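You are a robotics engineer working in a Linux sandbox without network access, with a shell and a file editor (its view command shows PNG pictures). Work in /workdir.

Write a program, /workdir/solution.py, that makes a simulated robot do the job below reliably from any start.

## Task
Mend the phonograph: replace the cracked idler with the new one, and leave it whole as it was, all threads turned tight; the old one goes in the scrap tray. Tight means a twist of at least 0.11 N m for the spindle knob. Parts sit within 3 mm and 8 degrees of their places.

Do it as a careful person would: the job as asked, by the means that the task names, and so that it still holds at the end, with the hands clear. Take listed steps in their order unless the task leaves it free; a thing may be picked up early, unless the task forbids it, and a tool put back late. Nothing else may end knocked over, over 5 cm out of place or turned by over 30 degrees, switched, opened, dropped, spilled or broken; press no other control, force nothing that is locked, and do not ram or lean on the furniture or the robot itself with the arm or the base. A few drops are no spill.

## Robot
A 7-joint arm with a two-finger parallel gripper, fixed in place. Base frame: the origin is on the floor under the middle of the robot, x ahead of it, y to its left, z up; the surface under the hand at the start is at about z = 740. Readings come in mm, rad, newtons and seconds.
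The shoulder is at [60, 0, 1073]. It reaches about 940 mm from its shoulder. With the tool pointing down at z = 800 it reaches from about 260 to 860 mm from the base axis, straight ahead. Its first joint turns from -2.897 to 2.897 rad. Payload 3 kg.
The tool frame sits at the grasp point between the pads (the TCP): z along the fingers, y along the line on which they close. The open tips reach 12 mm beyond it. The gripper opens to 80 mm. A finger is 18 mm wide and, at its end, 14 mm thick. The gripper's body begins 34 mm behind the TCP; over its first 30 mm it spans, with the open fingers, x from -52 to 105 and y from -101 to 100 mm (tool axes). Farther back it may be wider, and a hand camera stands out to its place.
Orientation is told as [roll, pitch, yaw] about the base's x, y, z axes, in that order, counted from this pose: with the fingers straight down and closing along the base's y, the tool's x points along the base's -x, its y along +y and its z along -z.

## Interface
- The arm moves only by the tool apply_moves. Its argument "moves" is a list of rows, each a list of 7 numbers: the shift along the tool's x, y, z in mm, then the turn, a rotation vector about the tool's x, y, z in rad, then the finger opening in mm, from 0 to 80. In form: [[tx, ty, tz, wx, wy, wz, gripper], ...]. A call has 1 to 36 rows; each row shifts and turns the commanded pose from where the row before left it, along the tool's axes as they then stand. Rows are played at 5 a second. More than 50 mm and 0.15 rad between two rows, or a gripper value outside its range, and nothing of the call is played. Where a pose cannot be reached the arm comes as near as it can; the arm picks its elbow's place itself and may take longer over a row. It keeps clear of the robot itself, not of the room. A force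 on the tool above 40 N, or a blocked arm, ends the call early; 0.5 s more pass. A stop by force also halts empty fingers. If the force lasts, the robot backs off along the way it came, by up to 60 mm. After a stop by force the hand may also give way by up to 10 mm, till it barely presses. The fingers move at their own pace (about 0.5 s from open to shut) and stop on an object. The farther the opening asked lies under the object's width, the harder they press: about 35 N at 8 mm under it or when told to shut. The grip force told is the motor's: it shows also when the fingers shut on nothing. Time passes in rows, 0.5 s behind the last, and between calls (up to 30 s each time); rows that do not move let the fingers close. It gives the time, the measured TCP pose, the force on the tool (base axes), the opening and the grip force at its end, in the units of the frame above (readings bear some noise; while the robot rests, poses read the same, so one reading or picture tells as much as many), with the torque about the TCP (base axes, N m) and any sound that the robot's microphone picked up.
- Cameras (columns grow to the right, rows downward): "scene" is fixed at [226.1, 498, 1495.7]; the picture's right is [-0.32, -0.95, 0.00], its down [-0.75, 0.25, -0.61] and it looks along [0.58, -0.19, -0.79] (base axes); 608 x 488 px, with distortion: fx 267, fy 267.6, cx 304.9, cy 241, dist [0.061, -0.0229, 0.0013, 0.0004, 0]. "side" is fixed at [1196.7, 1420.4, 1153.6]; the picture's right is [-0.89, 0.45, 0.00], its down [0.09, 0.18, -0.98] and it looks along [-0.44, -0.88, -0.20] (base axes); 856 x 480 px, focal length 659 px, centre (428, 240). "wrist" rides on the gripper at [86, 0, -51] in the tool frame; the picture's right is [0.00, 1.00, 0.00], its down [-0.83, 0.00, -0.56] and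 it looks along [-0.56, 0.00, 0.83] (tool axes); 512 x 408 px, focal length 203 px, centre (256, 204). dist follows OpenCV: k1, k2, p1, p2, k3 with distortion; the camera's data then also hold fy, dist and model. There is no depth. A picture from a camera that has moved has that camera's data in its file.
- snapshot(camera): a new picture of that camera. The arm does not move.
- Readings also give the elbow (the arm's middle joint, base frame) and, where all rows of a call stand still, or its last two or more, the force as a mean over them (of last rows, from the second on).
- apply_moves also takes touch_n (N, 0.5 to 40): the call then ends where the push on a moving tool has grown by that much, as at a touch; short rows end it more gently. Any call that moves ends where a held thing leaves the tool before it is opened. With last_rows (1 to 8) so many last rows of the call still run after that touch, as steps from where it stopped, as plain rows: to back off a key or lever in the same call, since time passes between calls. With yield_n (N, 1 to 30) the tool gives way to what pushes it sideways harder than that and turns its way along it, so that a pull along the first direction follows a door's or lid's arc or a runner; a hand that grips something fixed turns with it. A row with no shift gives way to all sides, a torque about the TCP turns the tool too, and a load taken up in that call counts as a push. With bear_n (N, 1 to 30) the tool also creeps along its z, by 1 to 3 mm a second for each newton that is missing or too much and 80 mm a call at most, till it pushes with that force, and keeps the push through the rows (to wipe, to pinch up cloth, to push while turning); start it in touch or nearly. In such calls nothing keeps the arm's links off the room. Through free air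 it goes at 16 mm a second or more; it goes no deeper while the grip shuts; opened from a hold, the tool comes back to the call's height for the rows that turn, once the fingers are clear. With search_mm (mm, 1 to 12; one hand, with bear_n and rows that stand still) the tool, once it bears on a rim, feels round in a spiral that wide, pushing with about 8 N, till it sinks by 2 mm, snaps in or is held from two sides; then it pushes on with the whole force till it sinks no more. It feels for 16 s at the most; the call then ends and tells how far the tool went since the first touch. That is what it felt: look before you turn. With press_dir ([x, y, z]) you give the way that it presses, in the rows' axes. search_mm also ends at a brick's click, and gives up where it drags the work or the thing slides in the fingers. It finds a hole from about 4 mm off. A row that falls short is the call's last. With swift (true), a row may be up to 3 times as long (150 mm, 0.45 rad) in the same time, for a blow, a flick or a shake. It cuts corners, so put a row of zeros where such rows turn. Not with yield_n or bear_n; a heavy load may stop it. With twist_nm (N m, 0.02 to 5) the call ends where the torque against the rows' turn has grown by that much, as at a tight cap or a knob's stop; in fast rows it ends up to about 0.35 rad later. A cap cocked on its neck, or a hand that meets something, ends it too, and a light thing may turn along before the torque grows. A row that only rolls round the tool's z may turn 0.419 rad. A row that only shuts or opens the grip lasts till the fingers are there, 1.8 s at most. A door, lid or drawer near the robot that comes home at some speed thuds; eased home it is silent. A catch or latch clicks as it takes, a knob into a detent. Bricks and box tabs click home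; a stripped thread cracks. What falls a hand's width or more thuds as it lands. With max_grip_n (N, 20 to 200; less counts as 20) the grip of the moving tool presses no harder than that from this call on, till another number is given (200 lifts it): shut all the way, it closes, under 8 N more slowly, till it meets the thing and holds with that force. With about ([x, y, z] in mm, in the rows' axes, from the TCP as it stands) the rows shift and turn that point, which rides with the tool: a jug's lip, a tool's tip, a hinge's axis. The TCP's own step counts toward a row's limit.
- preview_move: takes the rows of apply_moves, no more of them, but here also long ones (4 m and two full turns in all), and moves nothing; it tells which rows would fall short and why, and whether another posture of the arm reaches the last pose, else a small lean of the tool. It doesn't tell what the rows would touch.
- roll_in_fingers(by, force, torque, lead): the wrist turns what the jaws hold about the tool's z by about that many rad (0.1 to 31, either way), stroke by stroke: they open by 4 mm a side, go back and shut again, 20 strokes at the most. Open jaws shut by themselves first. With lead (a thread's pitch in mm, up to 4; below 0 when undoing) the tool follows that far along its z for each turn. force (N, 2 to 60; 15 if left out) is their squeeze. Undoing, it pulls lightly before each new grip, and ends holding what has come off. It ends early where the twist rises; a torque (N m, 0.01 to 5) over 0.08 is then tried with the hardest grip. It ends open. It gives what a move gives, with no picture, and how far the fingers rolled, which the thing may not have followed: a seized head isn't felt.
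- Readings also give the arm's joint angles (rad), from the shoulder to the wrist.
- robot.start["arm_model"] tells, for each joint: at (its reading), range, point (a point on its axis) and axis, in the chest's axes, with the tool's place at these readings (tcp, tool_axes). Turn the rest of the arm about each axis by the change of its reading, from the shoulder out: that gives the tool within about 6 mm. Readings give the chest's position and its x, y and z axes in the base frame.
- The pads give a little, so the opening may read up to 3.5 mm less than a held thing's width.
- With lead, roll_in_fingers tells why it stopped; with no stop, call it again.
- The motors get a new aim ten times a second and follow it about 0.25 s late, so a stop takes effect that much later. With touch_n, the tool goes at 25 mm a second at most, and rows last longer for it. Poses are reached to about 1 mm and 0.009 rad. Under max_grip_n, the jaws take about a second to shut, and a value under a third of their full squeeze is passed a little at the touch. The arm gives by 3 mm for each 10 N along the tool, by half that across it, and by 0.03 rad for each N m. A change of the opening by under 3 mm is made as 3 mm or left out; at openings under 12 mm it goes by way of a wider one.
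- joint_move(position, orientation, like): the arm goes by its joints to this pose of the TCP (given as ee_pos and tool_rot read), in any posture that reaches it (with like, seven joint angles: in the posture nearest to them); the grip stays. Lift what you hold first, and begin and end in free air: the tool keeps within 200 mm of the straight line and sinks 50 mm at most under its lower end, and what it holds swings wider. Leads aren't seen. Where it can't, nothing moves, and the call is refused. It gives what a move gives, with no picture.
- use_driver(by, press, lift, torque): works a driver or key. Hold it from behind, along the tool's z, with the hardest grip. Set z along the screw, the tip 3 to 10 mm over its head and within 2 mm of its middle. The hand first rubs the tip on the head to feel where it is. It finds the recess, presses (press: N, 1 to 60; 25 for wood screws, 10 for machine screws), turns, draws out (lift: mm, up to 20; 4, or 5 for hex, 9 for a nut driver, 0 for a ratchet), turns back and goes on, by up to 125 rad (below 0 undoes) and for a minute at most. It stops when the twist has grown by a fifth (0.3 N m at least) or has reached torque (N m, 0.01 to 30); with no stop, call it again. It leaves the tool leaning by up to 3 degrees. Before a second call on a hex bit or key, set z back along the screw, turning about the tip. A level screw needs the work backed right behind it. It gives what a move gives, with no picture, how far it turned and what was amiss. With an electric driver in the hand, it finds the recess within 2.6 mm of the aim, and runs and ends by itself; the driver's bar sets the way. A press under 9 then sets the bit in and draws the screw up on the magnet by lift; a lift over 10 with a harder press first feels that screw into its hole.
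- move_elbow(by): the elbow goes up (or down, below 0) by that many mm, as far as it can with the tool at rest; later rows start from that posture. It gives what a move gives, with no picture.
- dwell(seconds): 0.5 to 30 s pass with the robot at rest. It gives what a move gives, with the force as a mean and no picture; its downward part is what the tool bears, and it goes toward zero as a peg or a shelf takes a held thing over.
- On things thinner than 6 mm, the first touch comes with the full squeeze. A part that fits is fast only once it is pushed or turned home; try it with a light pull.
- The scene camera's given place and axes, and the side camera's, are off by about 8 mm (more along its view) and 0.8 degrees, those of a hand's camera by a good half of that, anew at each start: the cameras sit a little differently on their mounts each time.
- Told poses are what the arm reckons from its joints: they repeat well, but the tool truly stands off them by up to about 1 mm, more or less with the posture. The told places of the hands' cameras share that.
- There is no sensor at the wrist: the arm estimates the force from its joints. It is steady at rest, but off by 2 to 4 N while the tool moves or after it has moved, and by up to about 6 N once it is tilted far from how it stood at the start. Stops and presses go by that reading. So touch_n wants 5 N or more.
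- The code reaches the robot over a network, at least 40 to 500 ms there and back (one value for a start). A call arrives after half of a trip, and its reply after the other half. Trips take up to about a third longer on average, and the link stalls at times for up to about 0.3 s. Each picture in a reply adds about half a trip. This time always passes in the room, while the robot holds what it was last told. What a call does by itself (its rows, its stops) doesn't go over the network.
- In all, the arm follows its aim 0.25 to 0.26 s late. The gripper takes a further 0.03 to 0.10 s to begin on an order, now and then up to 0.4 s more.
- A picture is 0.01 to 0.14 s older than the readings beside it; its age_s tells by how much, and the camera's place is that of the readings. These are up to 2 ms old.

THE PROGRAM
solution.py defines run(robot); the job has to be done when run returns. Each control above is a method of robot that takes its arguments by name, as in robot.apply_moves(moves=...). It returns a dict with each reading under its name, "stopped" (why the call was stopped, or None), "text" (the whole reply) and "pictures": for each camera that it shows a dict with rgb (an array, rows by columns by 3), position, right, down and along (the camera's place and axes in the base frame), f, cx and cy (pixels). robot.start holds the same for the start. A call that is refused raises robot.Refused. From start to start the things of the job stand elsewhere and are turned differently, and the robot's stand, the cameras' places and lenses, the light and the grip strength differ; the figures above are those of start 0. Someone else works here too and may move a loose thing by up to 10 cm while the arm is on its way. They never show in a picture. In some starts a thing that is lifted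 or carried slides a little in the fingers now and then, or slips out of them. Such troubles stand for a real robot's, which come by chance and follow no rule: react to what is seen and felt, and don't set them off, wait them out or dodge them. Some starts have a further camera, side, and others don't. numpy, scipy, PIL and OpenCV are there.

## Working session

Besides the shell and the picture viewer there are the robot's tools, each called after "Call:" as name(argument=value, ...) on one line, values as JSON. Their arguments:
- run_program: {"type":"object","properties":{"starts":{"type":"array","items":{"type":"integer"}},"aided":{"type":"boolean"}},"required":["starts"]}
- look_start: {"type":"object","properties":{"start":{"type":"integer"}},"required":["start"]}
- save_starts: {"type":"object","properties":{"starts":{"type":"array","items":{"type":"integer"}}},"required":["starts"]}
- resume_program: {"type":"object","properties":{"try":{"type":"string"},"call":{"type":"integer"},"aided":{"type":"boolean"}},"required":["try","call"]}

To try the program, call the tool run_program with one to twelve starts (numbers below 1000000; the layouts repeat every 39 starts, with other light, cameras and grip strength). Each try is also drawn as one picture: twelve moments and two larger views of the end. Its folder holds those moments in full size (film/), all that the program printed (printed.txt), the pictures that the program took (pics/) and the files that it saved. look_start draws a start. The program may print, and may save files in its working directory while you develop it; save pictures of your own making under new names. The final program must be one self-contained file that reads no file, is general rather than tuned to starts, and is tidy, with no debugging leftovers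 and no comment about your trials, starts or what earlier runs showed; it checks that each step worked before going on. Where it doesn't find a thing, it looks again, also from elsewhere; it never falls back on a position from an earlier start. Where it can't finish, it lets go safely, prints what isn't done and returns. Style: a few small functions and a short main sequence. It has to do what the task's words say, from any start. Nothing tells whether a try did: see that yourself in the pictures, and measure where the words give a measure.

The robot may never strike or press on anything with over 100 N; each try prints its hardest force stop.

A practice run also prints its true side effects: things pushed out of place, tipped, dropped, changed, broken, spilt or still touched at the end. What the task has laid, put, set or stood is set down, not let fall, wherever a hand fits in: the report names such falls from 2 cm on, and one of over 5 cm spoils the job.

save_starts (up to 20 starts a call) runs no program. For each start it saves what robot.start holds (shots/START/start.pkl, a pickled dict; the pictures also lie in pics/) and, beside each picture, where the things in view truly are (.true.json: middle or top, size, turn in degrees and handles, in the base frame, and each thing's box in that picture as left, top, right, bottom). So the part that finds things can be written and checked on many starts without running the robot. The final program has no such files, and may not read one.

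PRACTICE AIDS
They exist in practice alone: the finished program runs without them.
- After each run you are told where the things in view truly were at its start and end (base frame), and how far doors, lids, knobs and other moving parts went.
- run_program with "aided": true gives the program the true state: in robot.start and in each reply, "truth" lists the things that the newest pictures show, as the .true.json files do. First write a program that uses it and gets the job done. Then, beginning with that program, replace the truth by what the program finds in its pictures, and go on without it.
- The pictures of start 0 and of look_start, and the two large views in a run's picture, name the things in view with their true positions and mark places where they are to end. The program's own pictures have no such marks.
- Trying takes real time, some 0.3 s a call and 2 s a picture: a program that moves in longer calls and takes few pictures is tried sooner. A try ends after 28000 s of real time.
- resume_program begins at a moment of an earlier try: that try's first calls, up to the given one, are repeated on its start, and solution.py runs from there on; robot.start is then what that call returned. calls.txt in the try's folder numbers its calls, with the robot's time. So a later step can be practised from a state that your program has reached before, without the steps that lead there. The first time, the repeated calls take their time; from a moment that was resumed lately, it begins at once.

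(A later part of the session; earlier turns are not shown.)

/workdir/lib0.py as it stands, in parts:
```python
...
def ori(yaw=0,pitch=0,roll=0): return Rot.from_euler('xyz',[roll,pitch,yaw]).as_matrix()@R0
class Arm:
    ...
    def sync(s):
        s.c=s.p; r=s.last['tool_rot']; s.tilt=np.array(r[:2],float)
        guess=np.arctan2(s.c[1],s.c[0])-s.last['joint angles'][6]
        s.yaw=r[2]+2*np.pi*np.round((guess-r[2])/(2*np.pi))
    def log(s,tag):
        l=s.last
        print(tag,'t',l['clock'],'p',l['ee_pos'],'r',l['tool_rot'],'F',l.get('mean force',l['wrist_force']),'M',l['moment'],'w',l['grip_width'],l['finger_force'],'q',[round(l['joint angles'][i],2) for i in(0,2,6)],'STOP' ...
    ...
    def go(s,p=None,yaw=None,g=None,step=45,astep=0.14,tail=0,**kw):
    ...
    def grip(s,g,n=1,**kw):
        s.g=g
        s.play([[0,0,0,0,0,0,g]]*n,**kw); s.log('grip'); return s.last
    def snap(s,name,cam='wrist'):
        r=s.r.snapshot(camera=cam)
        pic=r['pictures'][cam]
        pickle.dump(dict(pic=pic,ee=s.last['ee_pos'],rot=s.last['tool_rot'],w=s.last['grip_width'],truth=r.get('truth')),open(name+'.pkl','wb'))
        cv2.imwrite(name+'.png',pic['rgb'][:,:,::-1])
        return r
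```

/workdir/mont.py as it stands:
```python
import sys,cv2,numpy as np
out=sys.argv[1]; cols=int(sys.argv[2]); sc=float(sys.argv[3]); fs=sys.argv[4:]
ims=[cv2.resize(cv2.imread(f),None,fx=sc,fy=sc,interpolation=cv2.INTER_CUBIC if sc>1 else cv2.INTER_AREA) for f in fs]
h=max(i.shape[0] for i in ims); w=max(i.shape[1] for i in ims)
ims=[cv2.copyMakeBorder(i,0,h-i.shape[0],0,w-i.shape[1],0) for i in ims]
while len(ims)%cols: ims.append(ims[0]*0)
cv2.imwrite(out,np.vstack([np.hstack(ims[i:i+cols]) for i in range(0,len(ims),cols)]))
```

View /workdir/pics/a.png

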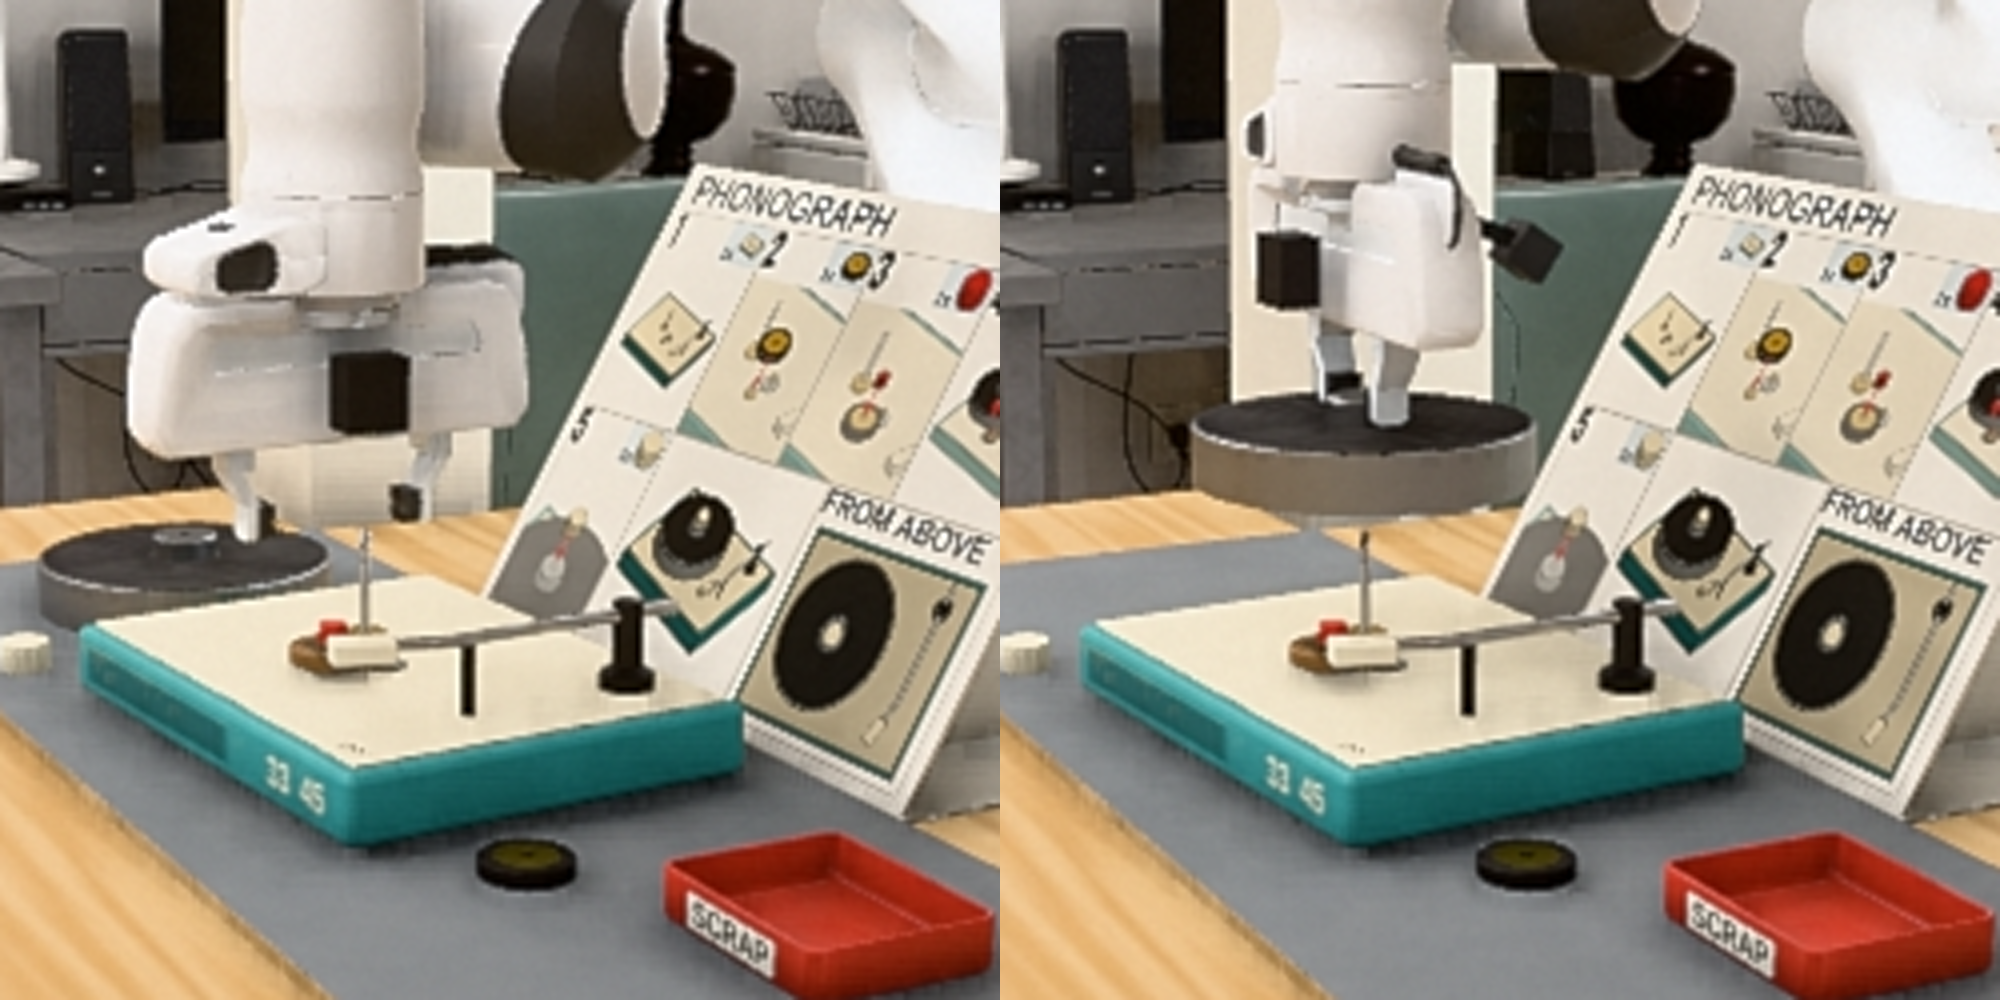

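View /workdir/pics/b.png

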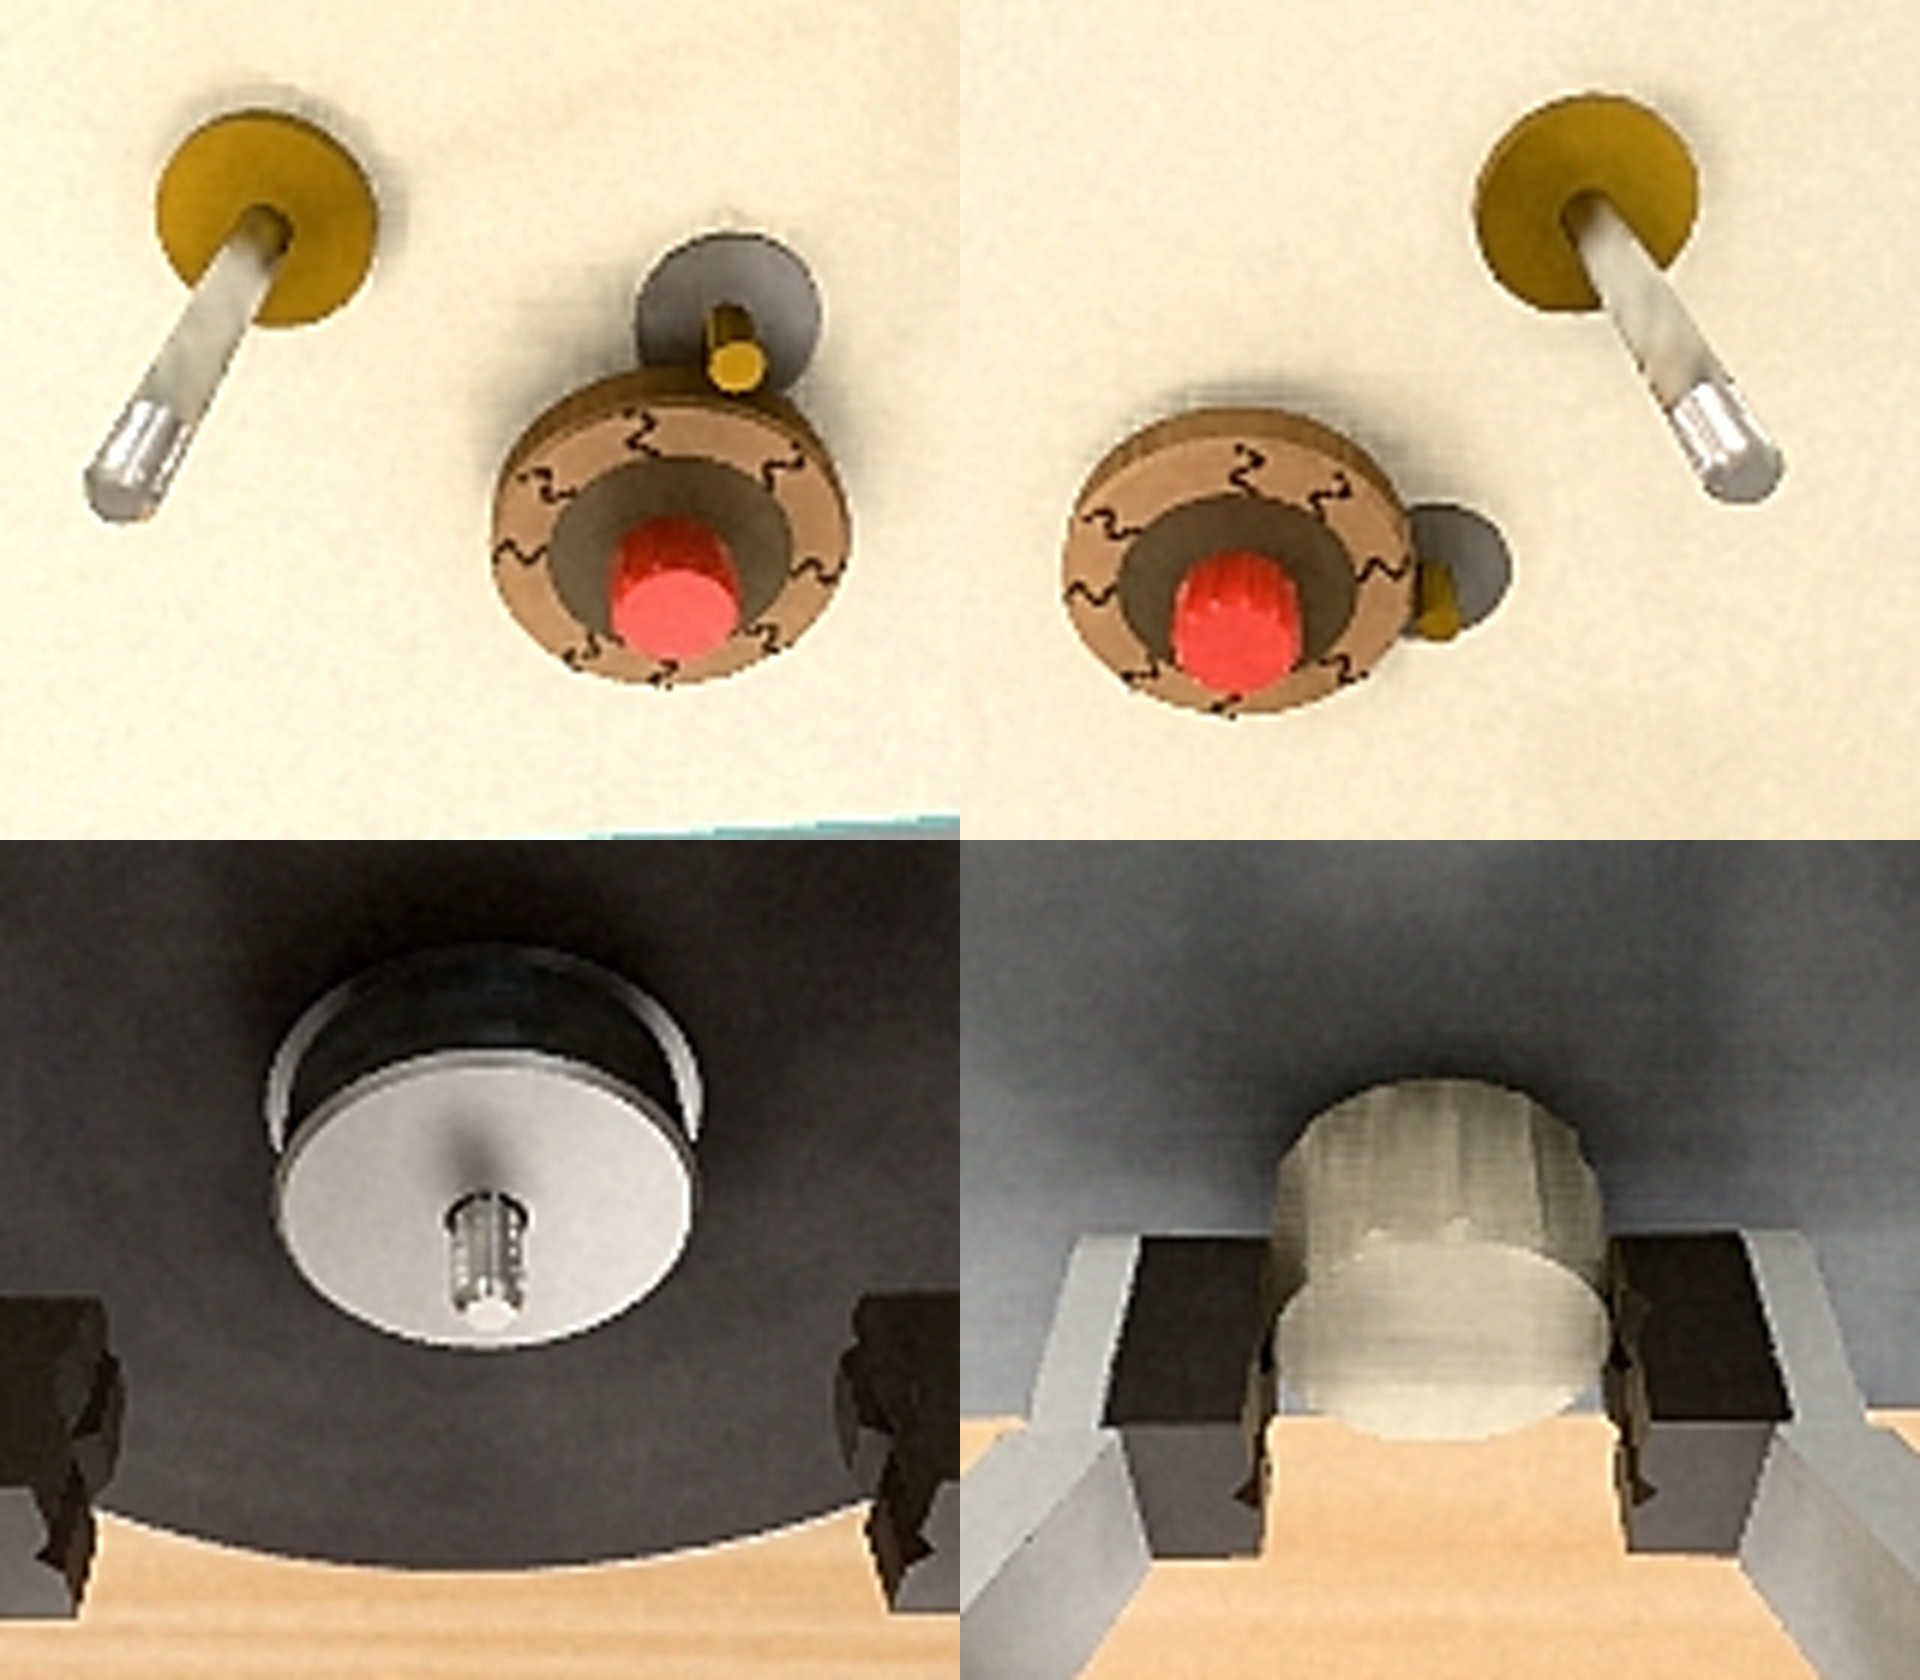

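```bash
cd /workdir; cat > cam.py <<'E'
import numpy as np,cv2,pickle,json
from scipy.spatial.transform import Rotation as Rot
from scipy.optimize import least_squares
from scipy.ndimage import map_coordinates
class Cam:
    def __init__(s,pic,fix=np.zeros(6)):
        s.pic=pic; s.rgb=pic['rgb']; A=np.array([pic['right'],pic['down'],pic['along']],float).T
        U,_,V=np.linalg.svd(A); A=U@V
        s.p=np.array(pic['position'])+A@fix[:3]; s.A=A@Rot.from_rotvec(fix[3:]).as_matrix()
        s.f=pic['f']; s.c=np.array([pic['cx'],pic['cy']])-0.5
    def px(s,P):
        q=(np.asarray(P,float)-s.p)@s.A; return q[...,:2]/q[...,2:]*s.f+s.c
    def ray(s,uv):
        n=(np.asarray(uv,float)-s.c)/s.f; return np.concatenate([n,np.ones_like(n[...,:1])],-1)@s.A.T
    def onz(s,uv,z):
        d=s.ray(uv); return s.p+d*((z-s.p[2])/d[...,2:])
def ring(c,r,n=120,a0=0,a1=2*np.pi):
    a=np.linspace(a0,a1,n,endpoint=False); return np.array(c,float)+r*np.stack([np.cos(a),np.sin(a),0*a],1)
def edges(cam,c,r,w=6,sign=1,n=120,chan=None,first=False):
    g=cv2.GaussianBlur((cam.rgb.astype(np.float32).mean(2) if chan is None else chan),(0,0),0.7)
    u=cam.px(ring(c,r,n)); t=np.roll(u,-1,0)-np.roll(u,1,0); nr=np.stack([t[:,1],-t[:,0]],1); nr/=np.linalg.norm(nr,axis=1)[:,None]
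    if np.mean(np.sum(nr*(u-u.mean(0)),1))<0: nr=-nr
    s=np.arange(-w,w+.01,.25); P=u[:,None]+nr[:,None]*s[None,:,None]
    v=map_coordinates(g,[P[...,1],P[...,0]],order=1,mode='nearest'); d=np.gradient(v,axis=1)*4
    d=np.abs(d) if sign==0 else d*sign
    k=d.argmax(1); m=d.max(1); ok=(k>0)&(k<len(s)-1)&(m>3)
    return (u+nr*s[k][:,None])[ok]
def load(f): return pickle.load(open(f+'.pkl','rb'))
def tri(cams,uvs):
    A=np.zeros((3,3));b=np.zeros(3)
    for c,u in zip(cams,uvs):
        d=c.ray(np.array(u,float)); d/=np.linalg.norm(d); M=np.eye(3)-np.outer(d,d); A+=M; b+=M@c.p
    return np.linalg.solve(A,b)
E
cat > cal0.py <<'E'
from cam import *
fs=['runs/003_start0/k0','runs/003_start0/k1','runs/004_start0/k0','runs/004_start0/k10','runs/004_start0/k11','runs/004_start0/k12','runs/006_start0/a0','runs/006_start0/a3','runs/005_start0/a2','runs/005_start0/a8']
P=[load(f)['pic'] for f in fs]
x=np.array([0,0,0,0,0,0,628,243,823.,84])
for w in (14,8,4,3,2.5):
    E=[]
    for p in P:
        c=Cam(p,x[:6]); g=np.log(c.rgb.astype(np.float32).mean(2)+10)*60
        if w>5:
            m=(cv2.GaussianBlur(c.rgb.mean(2).astype(np.float32),(0,0),1)>95).astype(np.float32)*100; g=m
        E.append(edges(c,x[6:9],x[9],w,1,chan=g))
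    def res(x):
        o=[]
        for p,e in zip(P,E):
            c=Cam(p,x[:6]); q=c.onz(e,x[8]); o.append((np.linalg.norm(q[:,:2]-x[6:8],axis=1)-x[9]))
        return np.concatenate(o+[x[:3]/30,x[3:6]/0.05])
    r=least_squares(res,x,loss='cauchy',f_scale=w/8,x_scale=[1,1,1,.01,.01,.01,1,1,1,1]); x=r.x
    print(w,np.round(x[:3],2),np.round(np.degrees(x[3:6]),2),np.round(x[6:],2),np.median(abs(r.fun)))
np.save('fix0.npy',x[:6])
for f,p,e in zip(fs,P,E):
    c=Cam(p,x[:6])
    def r2(y):
        q=c.onz(e,y[2]); return np.linalg.norm(q[:,:2]-y[:2],axis=1)-x[9]
    r=least_squares(r2,x[6:9],loss='cauchy',f_scale=.3); print(f,np.round(r.x,2),np.median(abs(r.fun)),load(f)['ee'],load(f)['rot'])
E
python3 cal0.py
```

```text
14 [ -1.49  21.23 -25.48] [-0.17 -0.38  1.43] [626.74 244.52 855.7   84.22] 0.5962106602823241
8 [ -1.85  21.95 -26.54] [-0.21 -0.21  1.15] [626.97 244.55 857.06  84.19] 0.5617245243946343
4 [ -0.57  15.6  -15.93] [-0.02 -0.59  1.47] [627.3  244.38 845.25  83.61] 0.3909791524399111
3 [ -0.65  12.96 -11.69] [-0.04 -0.55  1.43] [627.34 244.37 840.6   83.36] 0.37535883894869926
2.5 [ -0.78  12.42 -10.72] [-0.01 -0.5   1.39] [627.35 244.38 839.5   83.32] 0.3515360224502615
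runs/003_start0/k0 [627.02 244.17 839.49] 0.11154535837871293 [627.9, 243.1, 979.2] [0.001, -0.004, 0.003]
runs/003_start0/k1 [627.38 244.22 839.02] 0.17512175066435987 [627.6, 243.2, 880.5] [0.002, 0.0, 0.003]
runs/004_start0/k0 [627.64 244.94 838.99] 0.1841438971661944 [628.1, 242.4, 849.4] [-0.005, -0.004, 0.005]
runs/004_start0/k10 [627.02 244.74 839.86] 0.10636226048275432 [627.2, 244.5, 855.9] [-0.004, 0.0, 2.435]
runs/004_start0/k11 [627.72 244.52 839.66] 0.1748056527924291 [627.6, 244.6, 861.5] [-0.003, -0.007, -1.925]
runs/004_start0/k12 [627.63 244.99 840.02] 0.15673019569088353 [627.4, 244.3, 869.6] [0.011, -0.014, -1.924]
runs/006_start0/a0 [627.49 244.46 839.22] 0.13083323466894115 [628.3, 244.0, 910.0] [0.0, 0.005, 0.0]
runs/006_start0/a3 [627.23 244.31 838.98] 0.20152304443416114 [628.1, 243.2, 859.3] [-0.002, -0.005, -0.004]
runs/005_start0/a2 [627.36 245.04 840.24] 0.21357773485445364 [613.9, 284.8, 906.3] [0.028, -0.04, -1.499]
runs/005_start0/a8 [627.84 244.73 840.97] 0.29305384225592945 [606.3, 305.0, 953.1] [0.03, -0.033, -1.403]
```

```bash
cd /workdir; cat > cal0.py <<'E'
from cam import *
fs=['runs/003_start0/k0','runs/003_start0/k1','runs/004_start0/k0','runs/004_start0/k10','runs/004_start0/k11','runs/004_start0/k12','runs/006_start0/a0','runs/006_start0/a3','runs/005_start0/a2','runs/005_start0/a8']
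P=[load(f)['pic'] for f in fs]
Z=823.
x=np.array([0,0,0,0,0,0,628,243,84.])
for w in (14,8,4,3,2.5):
    E=[]
    for p in P:
        c=Cam(p,x[:6]); g=np.log(c.rgb.astype(np.float32).mean(2)+10)*60
        if w>5:
            m=(cv2.GaussianBlur(c.rgb.mean(2).astype(np.float32),(0,0),1)>95).astype(np.float32)*100; g=m
        E.append(edges(c,[*x[6:8],Z],x[8],w,1,chan=g))
    def res(x):
        o=[]
        for p,e in zip(P,E):
            c=Cam(p,x[:6]); q=c.onz(e,Z); o.append((np.linalg.norm(q[:,:2]-x[6:8],axis=1)-x[8]))
        return np.concatenate(o+[x[:3]/5,x[3:6]/0.008])
    r=least_squares(res,x,loss='soft_l1',f_scale=w/8,x_scale=[1,1,1,.01,.01,.01,1,1,1]); x=r.x
    print(w,np.round(x[:3],2),np.round(np.degrees(x[3:6]),2),np.round(x[6:],2),np.median(abs(r.fun)))
np.save('fix0.npy',x[:6])
fix=x[:6]
def C(f): return Cam(load('runs/'+f)['pic'],fix)
def fit(c,c0,r0,sign=0,ws=(5,3,2),fz=True,fr=False):
    y=np.array([*c0,r0],float)
    for w in ws:
        e=edges(c,y[:3],y[3],w,sign)
        def r2(y):
            q=c.onz(e,c0[2] if fz else y[2]); return np.linalg.norm(q[:,:2]-y[:2],axis=1)-(r0 if fr else y[3])
        r=least_squares(r2,y,loss='cauchy',f_scale=.3); y=r.x
    return np.round(y,2),round(np.median(abs(r.fun)),2)
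print('knob',fit(C('003_start0/k0'),[628,243.5,852],14,-1),fit(C('003_start0/k1'),[628,243.5,852],14,-1))
print('hub',fit(C('006_start0/a3'),[628,243.5,836],19,-1),fit(C('005_start0/a2'),[628,243.5,836],19,-1))
print('idler hub',fit(C('003_start0/i0'),[667,485,758],14,-1),fit(C('003_start0/i1'),[667,485,758],14,-1))
print('old hub',fit(C('006_start0/a8'),[667,288,802],14,1),fit(C('006_start0/a9'),[667,288,802],14,1))
print('collar',fit(C('006_start0/a8'),[628,243.5,793],12,1),fit(C('006_start0/a9'),[628,243.5,793],12,1))
a8,a9=C('006_start0/a8'),C('006_start0/a9')
print('shaft',tri([a8,a9],[(160+738/6-.5,120+366/6-.5),(205+(1442-960)/6-.5,120+622/6-.5)]))
print('spindle tip',tri([a8,a9],[(160+122/6-.5,120+492/6-.5),(205+(1748-960)/6-.5,120+472/6-.5)]))
print('cap',tri([a8,a9],[(160+676/6-.5,120+614/6-.5),(205+(1238-960)/6-.5,120+650/6-.5)]))
# overlay of guessed tonearm
k0=C('003_start0/k0'); t=C('005_start0/a8'); i0=C('003_start0/i0')
s=1.8
def cf(P):
    a=np.radians(4); R=np.array([[np.cos(a),np.sin(a)],[-np.sin(a),np.cos(a)]]); return np.round([*(R@(P[:2]-[627.5,244])),P[2]],1)
print('pivot top',cf(tri([k0,t],[(759/s,131/s),(347/s,(845-734)/s)])))
print('tail',cf(tri([k0,t],[(772/s,57/s),(274/s,(837-734)/s)])))
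print('bend',cf(tri([k0,t,i0],[(692/s,328/s),(612/s,(870-734)/s),(216/s,(1080-734)/s)])))
print('head end',cf(tri([k0,t,i0],[(647/s,391/s),(716/s,(928-734)/s),(229/s,(1173-734)/s)])))
print('head start',cf(tri([k0,t,i0],[(667/s,360/s),(665/s,(897-734)/s),(225/s,(1125-734)/s)])))
print('deck corner -x-y',cf(k0.onz(np.array((269/s,101/s)),789)),'-x+y',cf(k0.onz(np.array((798/s,48/s)),789)),'+x-y',cf(k0.onz(np.array((360/s,396/s)),789)),'+x+y',cf(i0.onz(np.array((367/s,(1138-734)/s)),789)))
print('post',cf(np.array([667,288.3,0])))
l=C('003_start0/leaf0'); w=Cam(pickle.load(open('shots/0/start.pkl','rb'))['pictures']['wrist'],fix)
print('leaflet top',w.onz(np.array([[157,57],[511,57]]),1005),'foot',w.onz(np.array([[235,157]]),745),'pillar',w.onz(np.array([[106,157],[70,70]]),740))
E
python3 cal0.py
```

```text
14 [-0.16  3.69  2.27] [ 0.14 -0.94  2.18] [626.63 244.36  83.62] 0.6034593941845117
8 [-0.27  3.25  1.88] [-0.01 -0.87  1.95] [626.82 244.33  83.86] 0.5498552704443824
4 [0.71 3.5  2.35] [ 0.14 -1.12  1.98] [627.1  244.18  83.59] 0.42449310701182696
3 [0.79 3.53 2.48] [ 0.15 -1.13  1.94] [627.08 244.16  83.5 ] 0.42876488536225565
2.5 [1.05 3.45 2.37] [ 0.13 -1.21  2.  ] [627.01 244.14  83.53] 0.3927474242593405
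knob (array([627.07, 243.77, 849.88,  13.25]), np.float64(0.16)) (array([627.31, 244.2 , 851.92,  12.93]), np.float64(0.11))
hub (array([625.48, 244.32, 835.18,  18.38]), np.float64(0.14)) (array([626.93, 244.53, 834.44,  18.69]), np.float64(0.18))
idler hub (array([665.59, 485.47, 758.  ,  14.92]), np.float64(0.09)) (array([ 666.02,  485.62, 1877.94,   14.86]), np.float64(0.02))
old hub (array([665.84, 289.47, 802.  ,  14.76]), np.float64(0.16)) (array([  666.27,   289.01, -2444.24,    14.83]), np.float64(nan))
collar (array([ 625.4 ,  246.54, 1835.44,   12.15]), np.float64(0.24)) (array([626.67, 244.99, 792.9 ,  12.12]), np.float64(0.18))
shaft [640.93478576 296.77734846 799.82460883]
spindle tip [626.09415275 246.06828947 844.36755802]
cap [666.12439407 289.47311964 811.98009456]
pivot top [-61.9 141.5 831.6]
tail [-89.4 142.  826.3]
bend [ 41.4 139.4 825.8]
head end [ 92.  120.4 825.9]
head start [ 66.3 130.3 823.7]
deck corner -x-y [-100.3  -93.2  789. ] -x+y [-92.3 178.3 789. ] +x-y [101.2 -97.7 789. ] +x+y [102.1 177.1 789. ]
post [42.5 41.4  0. ]
leaflet top [[ 314.67663449   69.42323281 1005.        ]
 [ 320.8871422   234.50106905 1005.        ]] foot [[464.42219574  69.7302185  745.        ]] pillar [[ 456.87422703 -184.94036538  740.        ]
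 [ 313.8975553  -176.97671245  740.        ]]
numpy/_core/fromnumeric.py:3860: RuntimeWarning: Mean of empty slice.
  return _methods._mean(a, axis=axis, dtype=dtype,
numpy/_core/_methods.py:144: RuntimeWarning: invalid value encountered in scalar divide
  ret = ret.dtype.type(ret / rcount)
```

```bash
cd /workdir; cat lib0.py > solution.py; cat >> solution.py <<'E'
def run(robot):
    a=Arm(robot)
    a.last=robot.dwell(seconds=0.5); a.sync(); a.g=40
    Y=np.radians(200); P=np.array([666.3,289.0,0]); Z=np.array([0,0,1.])
    a.go(P+870*Z,Y)
    a.snap('b0')
    for q in ([767,385,762],[817,285,762],[717,435,762],[853,70,806]):
      for lean in (0,0.1,0.2):
        yaw=np.arctan2(q[1],q[0]-60)+np.pi
        A=ori(a.yaw); B=ori(yaw,lean)
        r=robot.preview_move(moves=[[*map(float,A.T@(np.array(q)-a.c)),*map(float,Rot.from_matrix(A.T@B).as_rotvec()),40]])
        print(q,lean,B[:,2].round(2),r['text'],list(r))
    a.go(P+832*Z,g=26)
    a.snap('b1')
    a.go(P+815.5*Z,step=6,tail=1)
    a.snap('b2')
    a.grip(0)
    for z in (817.5,819.5,821.5,824,828,834):
        if a.go(P+z*Z,tail=2,touch_n=35): return
    a.snap('b3')
    a.go([600,320,825])
    a.go([600,320,808])
    a.go([600,320,795],step=2,touch_n=5)
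    a.snap('b4')
    a.grip(30)
    a.go([600,320,835],g=60)
    a.snap('b5')
    a.go(P+835*Z)
    a.snap('b6')
    a.go(P+807.5*Z,step=8,tail=1)
    a.snap('b7')
    a.grip(0)
    for z in (810,814,820,835):
        if a.go(P+z*Z,tail=2,touch_n=35): return
    a.snap('b8')
    a.go(P+860*Z)
    a.go([597,590,860],np.radians(215))
    a.snap('b9')
    a.go([597,590,790])
    a.go([597,590,760],step=4,touch_n=5)
    a.grip(56)
    a.go([597,590,850])
    a.snap('c0')
    a.go([666.5,485.5,850],np.radians(225),g=64)
    a.snap('c1')
    a.go([666.5,485.5,790])
    a.snap('c2'); a.snap('c2s','side')
    a.go([666.5,485.5,763],step=6,touch_n=8)
    print(a.last['text'])
    a.snap('c3'); a.snap('c3s','side')
    a.grip(0)
    a.go([666.5,485.5,865])
    a.go(P+865*Z,Y)
    a.go(P+835*Z)
    a.snap('c4')
    print(a.last['truth'])
E
```

```text
(no output)
```

Call:
resume_program(try="006_start0", call=42, aided=true)

```text
start 0: the program crashed; ended at 277 s after 48 calls; force stops 0; side effects: rp worn is still touched; player leaflet is still touched; picture: runs/007_start0/film.png
truly, at the start (base frame, mm): phonograph case middle [630.0, 284.0, 797.0], turned 94.0 degrees; new idler middle [667.0, 485.0, 753.0], turned 90.0 degrees; phonograph platter middle [628.0, 243.0, 814.0], turned 94.0 degrees; spindle knob middle [628.0, 243.0, 844.0], turned 94.0 degrees; scrap tray top [597.0, 605.0, 753.0], turned 90.0 degrees; phonograph leaflet middle [372.0, 275.0, 873.0], turned 90.0 degrees; project board middle [637.0, 275.0, 744.0], turned 90.0 degrees
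truly, at the end (base frame, mm): phonograph case middle [630.0, 283.0, 797.0], turned 94.0 degrees; new idler middle [667.0, 485.0, 753.0], turned 90.0 degrees; phonograph platter middle [630.0, -1.0, 770.0], turned 94.0 degrees; idler cap middle [601.0, 319.0, 794.0], turned 94.0 degrees; spindle knob middle [760.0, 90.0, 757.0], turned -83.0 degrees; cracked idler middle [605.0, 587.0, 817.0], turned 109.0 degrees; scrap tray top [597.0, 605.0, 753.0], turned 90.0 degrees; scrap tray middle [597.0, 605.0, 761.0], turned 90.0 degrees; project board middle [637.0, 275.0, 744.0], turned 90.0 degrees; phonograph leaflet middle [372.0, 276.0, 873.0], turned 90.0 degrees
 -2.67]   []
go [666.3 289.  810. ] 3.49 t 266.2 p [666.0, 290.0, 808.0] r [-0.018, -0.004, -2.791] F [-1.56, 1.59, -1.35] M [-0.33, -0.17, 0.1] w 41.9 35.8 q [-0.13, 0.66, -2.67]   []
go [666.3 289.  814. ] 3.49 t 267.5 p [666.2, 289.8, 811.8] r [-0.018, -0.004, -2.791] F [-0.49, 0.77, -1.65] M [-0.23, 0.0, 0.16] w 41.9 34.6 q [-0.13, 0.67, -2.67]   []
go [666.3 289.  820. ] 3.49 t 268.9 p [666.1, 289.8, 818.0] r [-0.018, -0.004, -2.791] F [-1.21, 1.06, -2.39] M [-0.03, -0.02, 0.08] w 41.9 34.2 q [-0.14, 0.67, -2.67]   []
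go [666.3 289.  835. ] 3.49 t 270.6 p [665.9, 289.3, 833.1] r [-0.018, -0.004, -2.791] F [-0.67, 1.75, -1.72] M [-0.28, -0.05, 0.04] w 41.9 35.5 q [-0.15, 0.69, -2.68]   []
go [666.3 289.  860. ] 3.49 t 271.9 p [666.9, 288.5, 857.9] r [-0.018, -0.004, -2.791] F [-0.6, -0.2, -3.3] M [-0.03, -0.1, 0.01] w 41.9 34.9 q [-0.17, 0.72, -2.7]   []
go [597. 590. 860.] 3.75 t 274.8 p [598.2, 588.7, 864.1] r [-0.021, 0.0, -2.532] F [-0.1, 3.0, -1.8] M [-0.3, 0.14, 0.0] w 41.9 35.5 q [0.54, 0.68, -2.74]   []
go [597. 590. 790.] 3.75 t 277.3 p [604.7, 587.2, 827.6] r [-0.023, 0.007, -2.536] F [0.4, 0.4, -1.8] M [-0.16, 0.15, 0.03] w 41.9 34.7 q [0.56, 0.65, -2.75] STOP stopped in row 2: the arm was blocked (forearm on something outside); the commanded pose is now the measured one ['the forearm leant on something, up to 33 N']
Traceback (most recent call last):
  File "solution.py", line 83, in run
    a.go([597,590,790])
    ~~~~^^^^^^^^^^^^^^^
  File "solution.py", line 34, in go
    if s.last['stopped'] and not kw: raise RuntimeError(s.last['text'])
                                     ^^^^^^^^^^^^^^^^^^^^^^^^^^^^^^^^^^
RuntimeError: clock: 277.3
ee_pos: [604.7, 587.2, 827.6]
tool_rot: [-0.023, 0.007, -2.536]
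wrist_force: [0.4, 0.4, -1.8]
moment: [-0.16, 0.15, 0.03]
grip_width: 41.9
finger_force: 34.7
joint angles: [0.559, 1.307, 0.654, 0.726, -0.649, 1.237, -2.754]
elbow: [307.0, 213.0, 1092.0]
joints allow a turn about the tool's z of: [5.061, -0.873]
the forearm leant on something, up to 33 N
chest position: [-0.3, -0.2, 1073.1]
chest axes: [[1.0, 0.0, 0.0001], [0.0, 1.0, 0.0002], [-0.0001, -0.0002, 1.0]]
stops so far: 1
stopped in row 2: the arm was blocked (forearm on something outside); the commanded pose is now the measured one
```

```bash
cd /workdir; R=$(ls -d runs/* | tail -1); ls -l --time-style=full-iso $R | grep -E "b0.pkl|solution|printed"; cut -c1-280 $R/printed.txt; python3 mont.py pics/a.png 4 1 $R/b?.png $R/c?.png
```

```text
-rw-r--r-- 1 agent agent  628587 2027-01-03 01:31:15.518552497 +0000 b0.pkl
-rw-r--r-- 1 agent agent    7463 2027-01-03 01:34:42.365270781 +0000 printed.txt
-rw-r--r-- 1 agent agent    4185 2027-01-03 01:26:52.144535921 +0000 solution.py
go [666.3 289.  870. ] 3.49 t 237.0 p [666.1, 289.3, 868.9] r [0.004, -0.001, -2.791] F [-2.2, 2.1, -0.9] M [-0.23, -0.18, 0.0] w 39.6 0.0 q [-0.17, 0.72, -2.68]   []
[767, 385, 762] 0 [ 0.  0. -1.] would fall short: row 1 (row 1: the arm is stretched; short by 7.0 mm and 0.0 rad; no clear posture reaches the last pose from here; it does with the tool turned by [0.244, -0.454, 0.0] rad about the base axes) ['stopped', 'text', 'would fall short
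[767, 385, 762] 0.1 [ 0.09  0.05 -1.  ] every row is in reach ['stopped', 'text', 'every row is in reach', 'truth', 'pictures']
[767, 385, 762] 0.2 [ 0.17  0.1  -0.98] every row is in reach ['stopped', 'text', 'every row is in reach', 'truth', 'pictures']
[817, 285, 762] 0 [ 0.  0. -1.] would fall short: row 1 (row 1: the arm is stretched; short by 11.0 mm and 0.0 rad; no clear posture reaches the last pose from here; it does with the tool turned by [0.192, -0.489, 0.0] rad about the base axes) ['stopped', 'text', 'would fall shor
[817, 285, 762] 0.1 [ 0.09  0.04 -1.  ] every row is in reach ['stopped', 'text', 'every row is in reach', 'truth', 'pictures']
[817, 285, 762] 0.2 [ 0.19  0.07 -0.98] every row is in reach ['stopped', 'text', 'every row is in reach', 'truth', 'pictures']
[717, 435, 762] 0 [ 0.  0. -1.] every row is in reach ['stopped', 'text', 'every row is in reach', 'truth', 'pictures']
[717, 435, 762] 0.1 [ 0.08  0.06 -1.  ] every row is in reach ['stopped', 'text', 'every row is in reach', 'truth', 'pictures']
[717, 435, 762] 0.2 [ 0.17  0.11 -0.98] every row is in reach ['stopped', 'text', 'every row is in reach', 'truth', 'pictures']
[853, 70, 806] 0 [ 0.  0. -1.] every row is in reach ['stopped', 'text', 'every row is in reach', 'truth', 'pictures']
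[853, 70, 806] 0.1 [ 0.1   0.01 -1.  ] every row is in reach ['stopped', 'text', 'every row is in reach', 'truth', 'pictures']
[853, 70, 806] 0.2 [ 0.2   0.02 -0.98] every row is in reach ['stopped', 'text', 'every row is in reach', 'truth', 'pictures']
go [666.3 289.  832. ] 3.49 t 241.6 p [666.0, 289.1, 831.4] r [0.003, 0.0, -2.795] F [-0.9, -0.5, -0.9] M [-0.18, -0.12, 0.09] w 25.6 0.0 q [-0.14, 0.68, -2.66]   []
go [666.3 289.  815.5] 3.49 t 243.5 p [665.9, 289.1, 815.3] r [0.003, 0.0, -2.795] F [-0.2, 1.7, 1.9] M [-0.38, 0.01, 0.0] w 25.6 0.0 q [-0.13, 0.67, -2.65]   []
grip t 244.9 p [665.8, 289.4, 815.5] r [0.003, 0.0, -2.795] F [0.1, 2.27, 1.89] M [-0.35, 0.12, 0.06] w 13.8 34.7 q [-0.13, 0.67, -2.65]   []
go [666.3 289.  817.5] 3.49 t 246.2 p [665.8, 289.4, 815.5] r [0.003, -0.002, -2.795] F [0.67, 2.3, -0.53] M [-0.38, 0.12, 0.04] w 13.8 35.3 q [-0.13, 0.67, -2.65]   []
go [666.3 289.  819.5] 3.49 t 247.6 p [665.8, 289.4, 815.5] r [0.003, -0.002, -2.795] F [1.32, 2.22, -6.07] M [-0.37, 0.09, 0.06] w 13.8 35.4 q [-0.13, 0.67, -2.65]   []
go [666.3 289.  821.5] 3.49 t 248.9 p [666.2, 289.6, 820.9] r [0.003, 0.0, -2.795] F [-0.68, 1.75, -3.44] M [-0.25, -0.12, 0.08] w 13.8 35.5 q [-0.13, 0.67, -2.65]   ['heard: pop']
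go [666.3 289.  824. ] 3.49 t 250.2 p [665.9, 289.5, 822.9] r [0.003, 0.0, -2.795] F [-0.79, 0.24, -1.19] M [-0.07, -0.01, -0.04] w 13.8 34.8 q [-0.13, 0.67, -2.66]   []
go [666.3 289.  828. ] 3.49 t 251.5 p [666.1, 289.7, 827.4] r [0.003, 0.0, -2.795] F [-0.64, 0.8, -1.39] M [-0.14, -0.17, -0.05] w 13.8 35.4 q [-0.13, 0.68, -2.66]   []
go [666.3 289.  834. ] 3.49 t 252.8 p [666.1, 289.5, 833.1] r [0.003, 0.0, -2.795] F [-1.31, 1.54, -1.88] M [-0.28, -0.09, -0.01] w 13.8 34.2 q [-0.14, 0.68, -2.66]   []
go [600. 320. 825.] 3.49 t 254.3 p [599.2, 320.4, 823.8] r [0.003, 0.0, -2.795] F [0.7, 1.4, -1.7] M [-0.27, 0.22, 0.09] w 13.8 34.6 q [-0.12, 0.7, -2.53]   []
go [600. 320. 808.] 3.49 t 255.2 p [600.5, 319.9, 810.7] r [0.019, 0.004, -2.799] F [-1.8, -1.1, 6.6] M [-0.77, -0.19, -0.17] w 13.8 34.4 q [-0.09, 0.67, -2.5]   []
go [600. 320. 795.] 3.49 t 256.5 p [599.8, 319.9, 810.6] r [0.019, 0.005, -2.796] F [-0.1, 2.1, 1.0] M [-0.35, -0.03, -0.16] w 13.8 34.7 q [-0.09, 0.67, -2.5] STOP stopped in row 2: the force on the tool changed by as much as was asked; the commanded pose now lies on the row's li
grip t 258.0 p [600.1, 320.2, 811.4] r [0.009, -0.002, -2.797] F [-1.33, 1.13, 1.46] M [-0.44, 0.02, 0.01] w 29.8 0.2 q [-0.1, 0.68, -2.51]   []
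go [600. 320. 835.] 3.49 t 259.4 p [599.7, 320.0, 834.2] r [-0.017, -0.004, -2.791] F [-1.3, 1.3, -1.7] M [-0.27, -0.05, 0.05] w 59.8 0.0 q [-0.14, 0.72, -2.56]   []
go [666.3 289.  835. ] 3.49 t 260.9 p [666.9, 289.9, 833.0] r [-0.019, -0.005, -2.789] F [-1.1, 0.4, -0.8] M [-0.12, -0.01, -0.01] w 59.8 0.0 q [-0.15, 0.69, -2.69]   []
go [666.3 289.  807.5] 3.49 t 262.9 p [665.8, 290.1, 805.4] r [-0.018, -0.004, -2.791] F [-0.6, 2.3, -1.3] M [-0.42, -0.07, 0.1] w 59.8 0.0 q [-0.13, 0.66, -2.67]   []
grip t 264.9 p [665.8, 290.0, 805.4] r [-0.018, -0.004, -2.791] F [-0.57, 2.43, -1.38] M [-0.42, -0.04, 0.09] w 41.9 34.6 q [-0.13, 0.66, -2.67]   []
go [666.3 289.  810. ] 3.49 t 266.2 p [666.0, 290.0, 808.0] r [-0.018, -0.004, -2.791] F [-1.56, 1.59, -1.35] M [-0.33, -0.17, 0.1] w 41.9 35.8 q [-0.13, 0.66, -2.67]   []
go [666.3 289.  814. ] 3.49 t 267.5 p [666.2, 289.8, 811.8] r [-0.018, -0.004, -2.791] F [-0.49, 0.77, -1.65] M [-0.23, 0.0, 0.16] w 41.9 34.6 q [-0.13, 0.67, -2.67]   []
go [666.3 289.  820. ] 3.49 t 268.9 p [666.1, 289.8, 818.0] r [-0.018, -0.004, -2.791] F [-1.21, 1.06, -2.39] M [-0.03, -0.02, 0.08] w 41.9 34.2 q [-0.14, 0.67, -2.67]   []
go [666.3 289.  835. ] 3.49 t 270.6 p [665.9, 289.3, 833.1] r [-0.018, -0.004, -2.791] F [-0.67, 1.75, -1.72] M [-0.28, -0.05, 0.04] w 41.9 35.5 q [-0.15, 0.69, -2.68]   []
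go [666.3 289.  860. ] 3.49 t 271.9 p [666.9, 288.5, 857.9] r [-0.018, -0.004, -2.791] F [-0.6, -0.2, -3.3] M [-0.03, -0.1, 0.01] w 41.9 34.9 q [-0.17, 0.72, -2.7]   []
go [597. 590. 860.] 3.75 t 274.8 p [598.2, 588.7, 864.1] r [-0.021, 0.0, -2.532] F [-0.1, 3.0, -1.8] M [-0.3, 0.14, 0.0] w 41.9 35.5 q [0.54, 0.68, -2.74]   []
go [597. 590. 790.] 3.75 t 277.3 p [604.7, 587.2, 827.6] r [-0.023, 0.007, -2.536] F [0.4, 0.4, -1.8] M [-0.16, 0.15, 0.03] w 41.9 34.7 q [0.56, 0.65, -2.75] STOP stopped in row 2: the arm was blocked (forearm on something outside); the commanded pose is now the measured one ['th
Traceback (most recent call last):
  File "solution.py", line 83, in run
    a.go([597,590,790])
    ~~~~^^^^^^^^^^^^^^^
  File "solution.py", line 34, in go
    if s.last['stopped'] and not kw: raise RuntimeError(s.last['text'])
                                     ^^^^^^^^^^^^^^^^^^^^^^^^^^^^^^^^^^
RuntimeError: clock: 277.3
ee_pos: [604.7, 587.2, 827.6]
tool_rot: [-0.023, 0.007, -2.536]
wrist_force: [0.4, 0.4, -1.8]
moment: [-0.16, 0.15, 0.03]
grip_width: 41.9
finger_force: 34.7
joint angles: [0.559, 1.307, 0.654, 0.726, -0.649, 1.237, -2.754]
elbow: [307.0, 213.0, 1092.0]
joints allow a turn about the tool's z of: [5.061, -0.873]
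the forearm leant on something, up to 33 N
chest position: [-0.3, -0.2, 1073.1]
chest axes: [[1.0, 0.0, 0.0001], [0.0, 1.0, 0.0002], [-0.0001, -0.0002, 1.0]]
stops so far: 1
stopped in row 2: the arm was blocked (forearm on something outside); the commanded pose is now the measured one[ WARN:0@0.050] global loadsave.cpp:275 findDecoder imread_('runs/007_start0/c?.png'): can't open/read file: check file path/integrity
Traceback (most recent call last):
  File "/workdir/mont.py", line 3, in <module>
    ims=[cv2.resize(cv2.imread(f),None,fx=sc,fy=sc,interpolation=cv2.INTER_CUBIC if sc>1 else cv2.INTER_AREA) for f in fs]
         ~~~~~~~~~~^^^^^^^^^^^^^^^^^^^^^^^^^^^^^^^^^^^^^^^^^^^^^^^^^^^^^^^^^^^^^^^^^^^^^^^^^^^^^^^^^^^^^^^^^^
cv2.error: OpenCV(4.12.0) /io/opencv/modules/imgproc/src/resize.cpp:4208: error: (-215:Assertion failed) !ssize.empty() in function 'resize'
```

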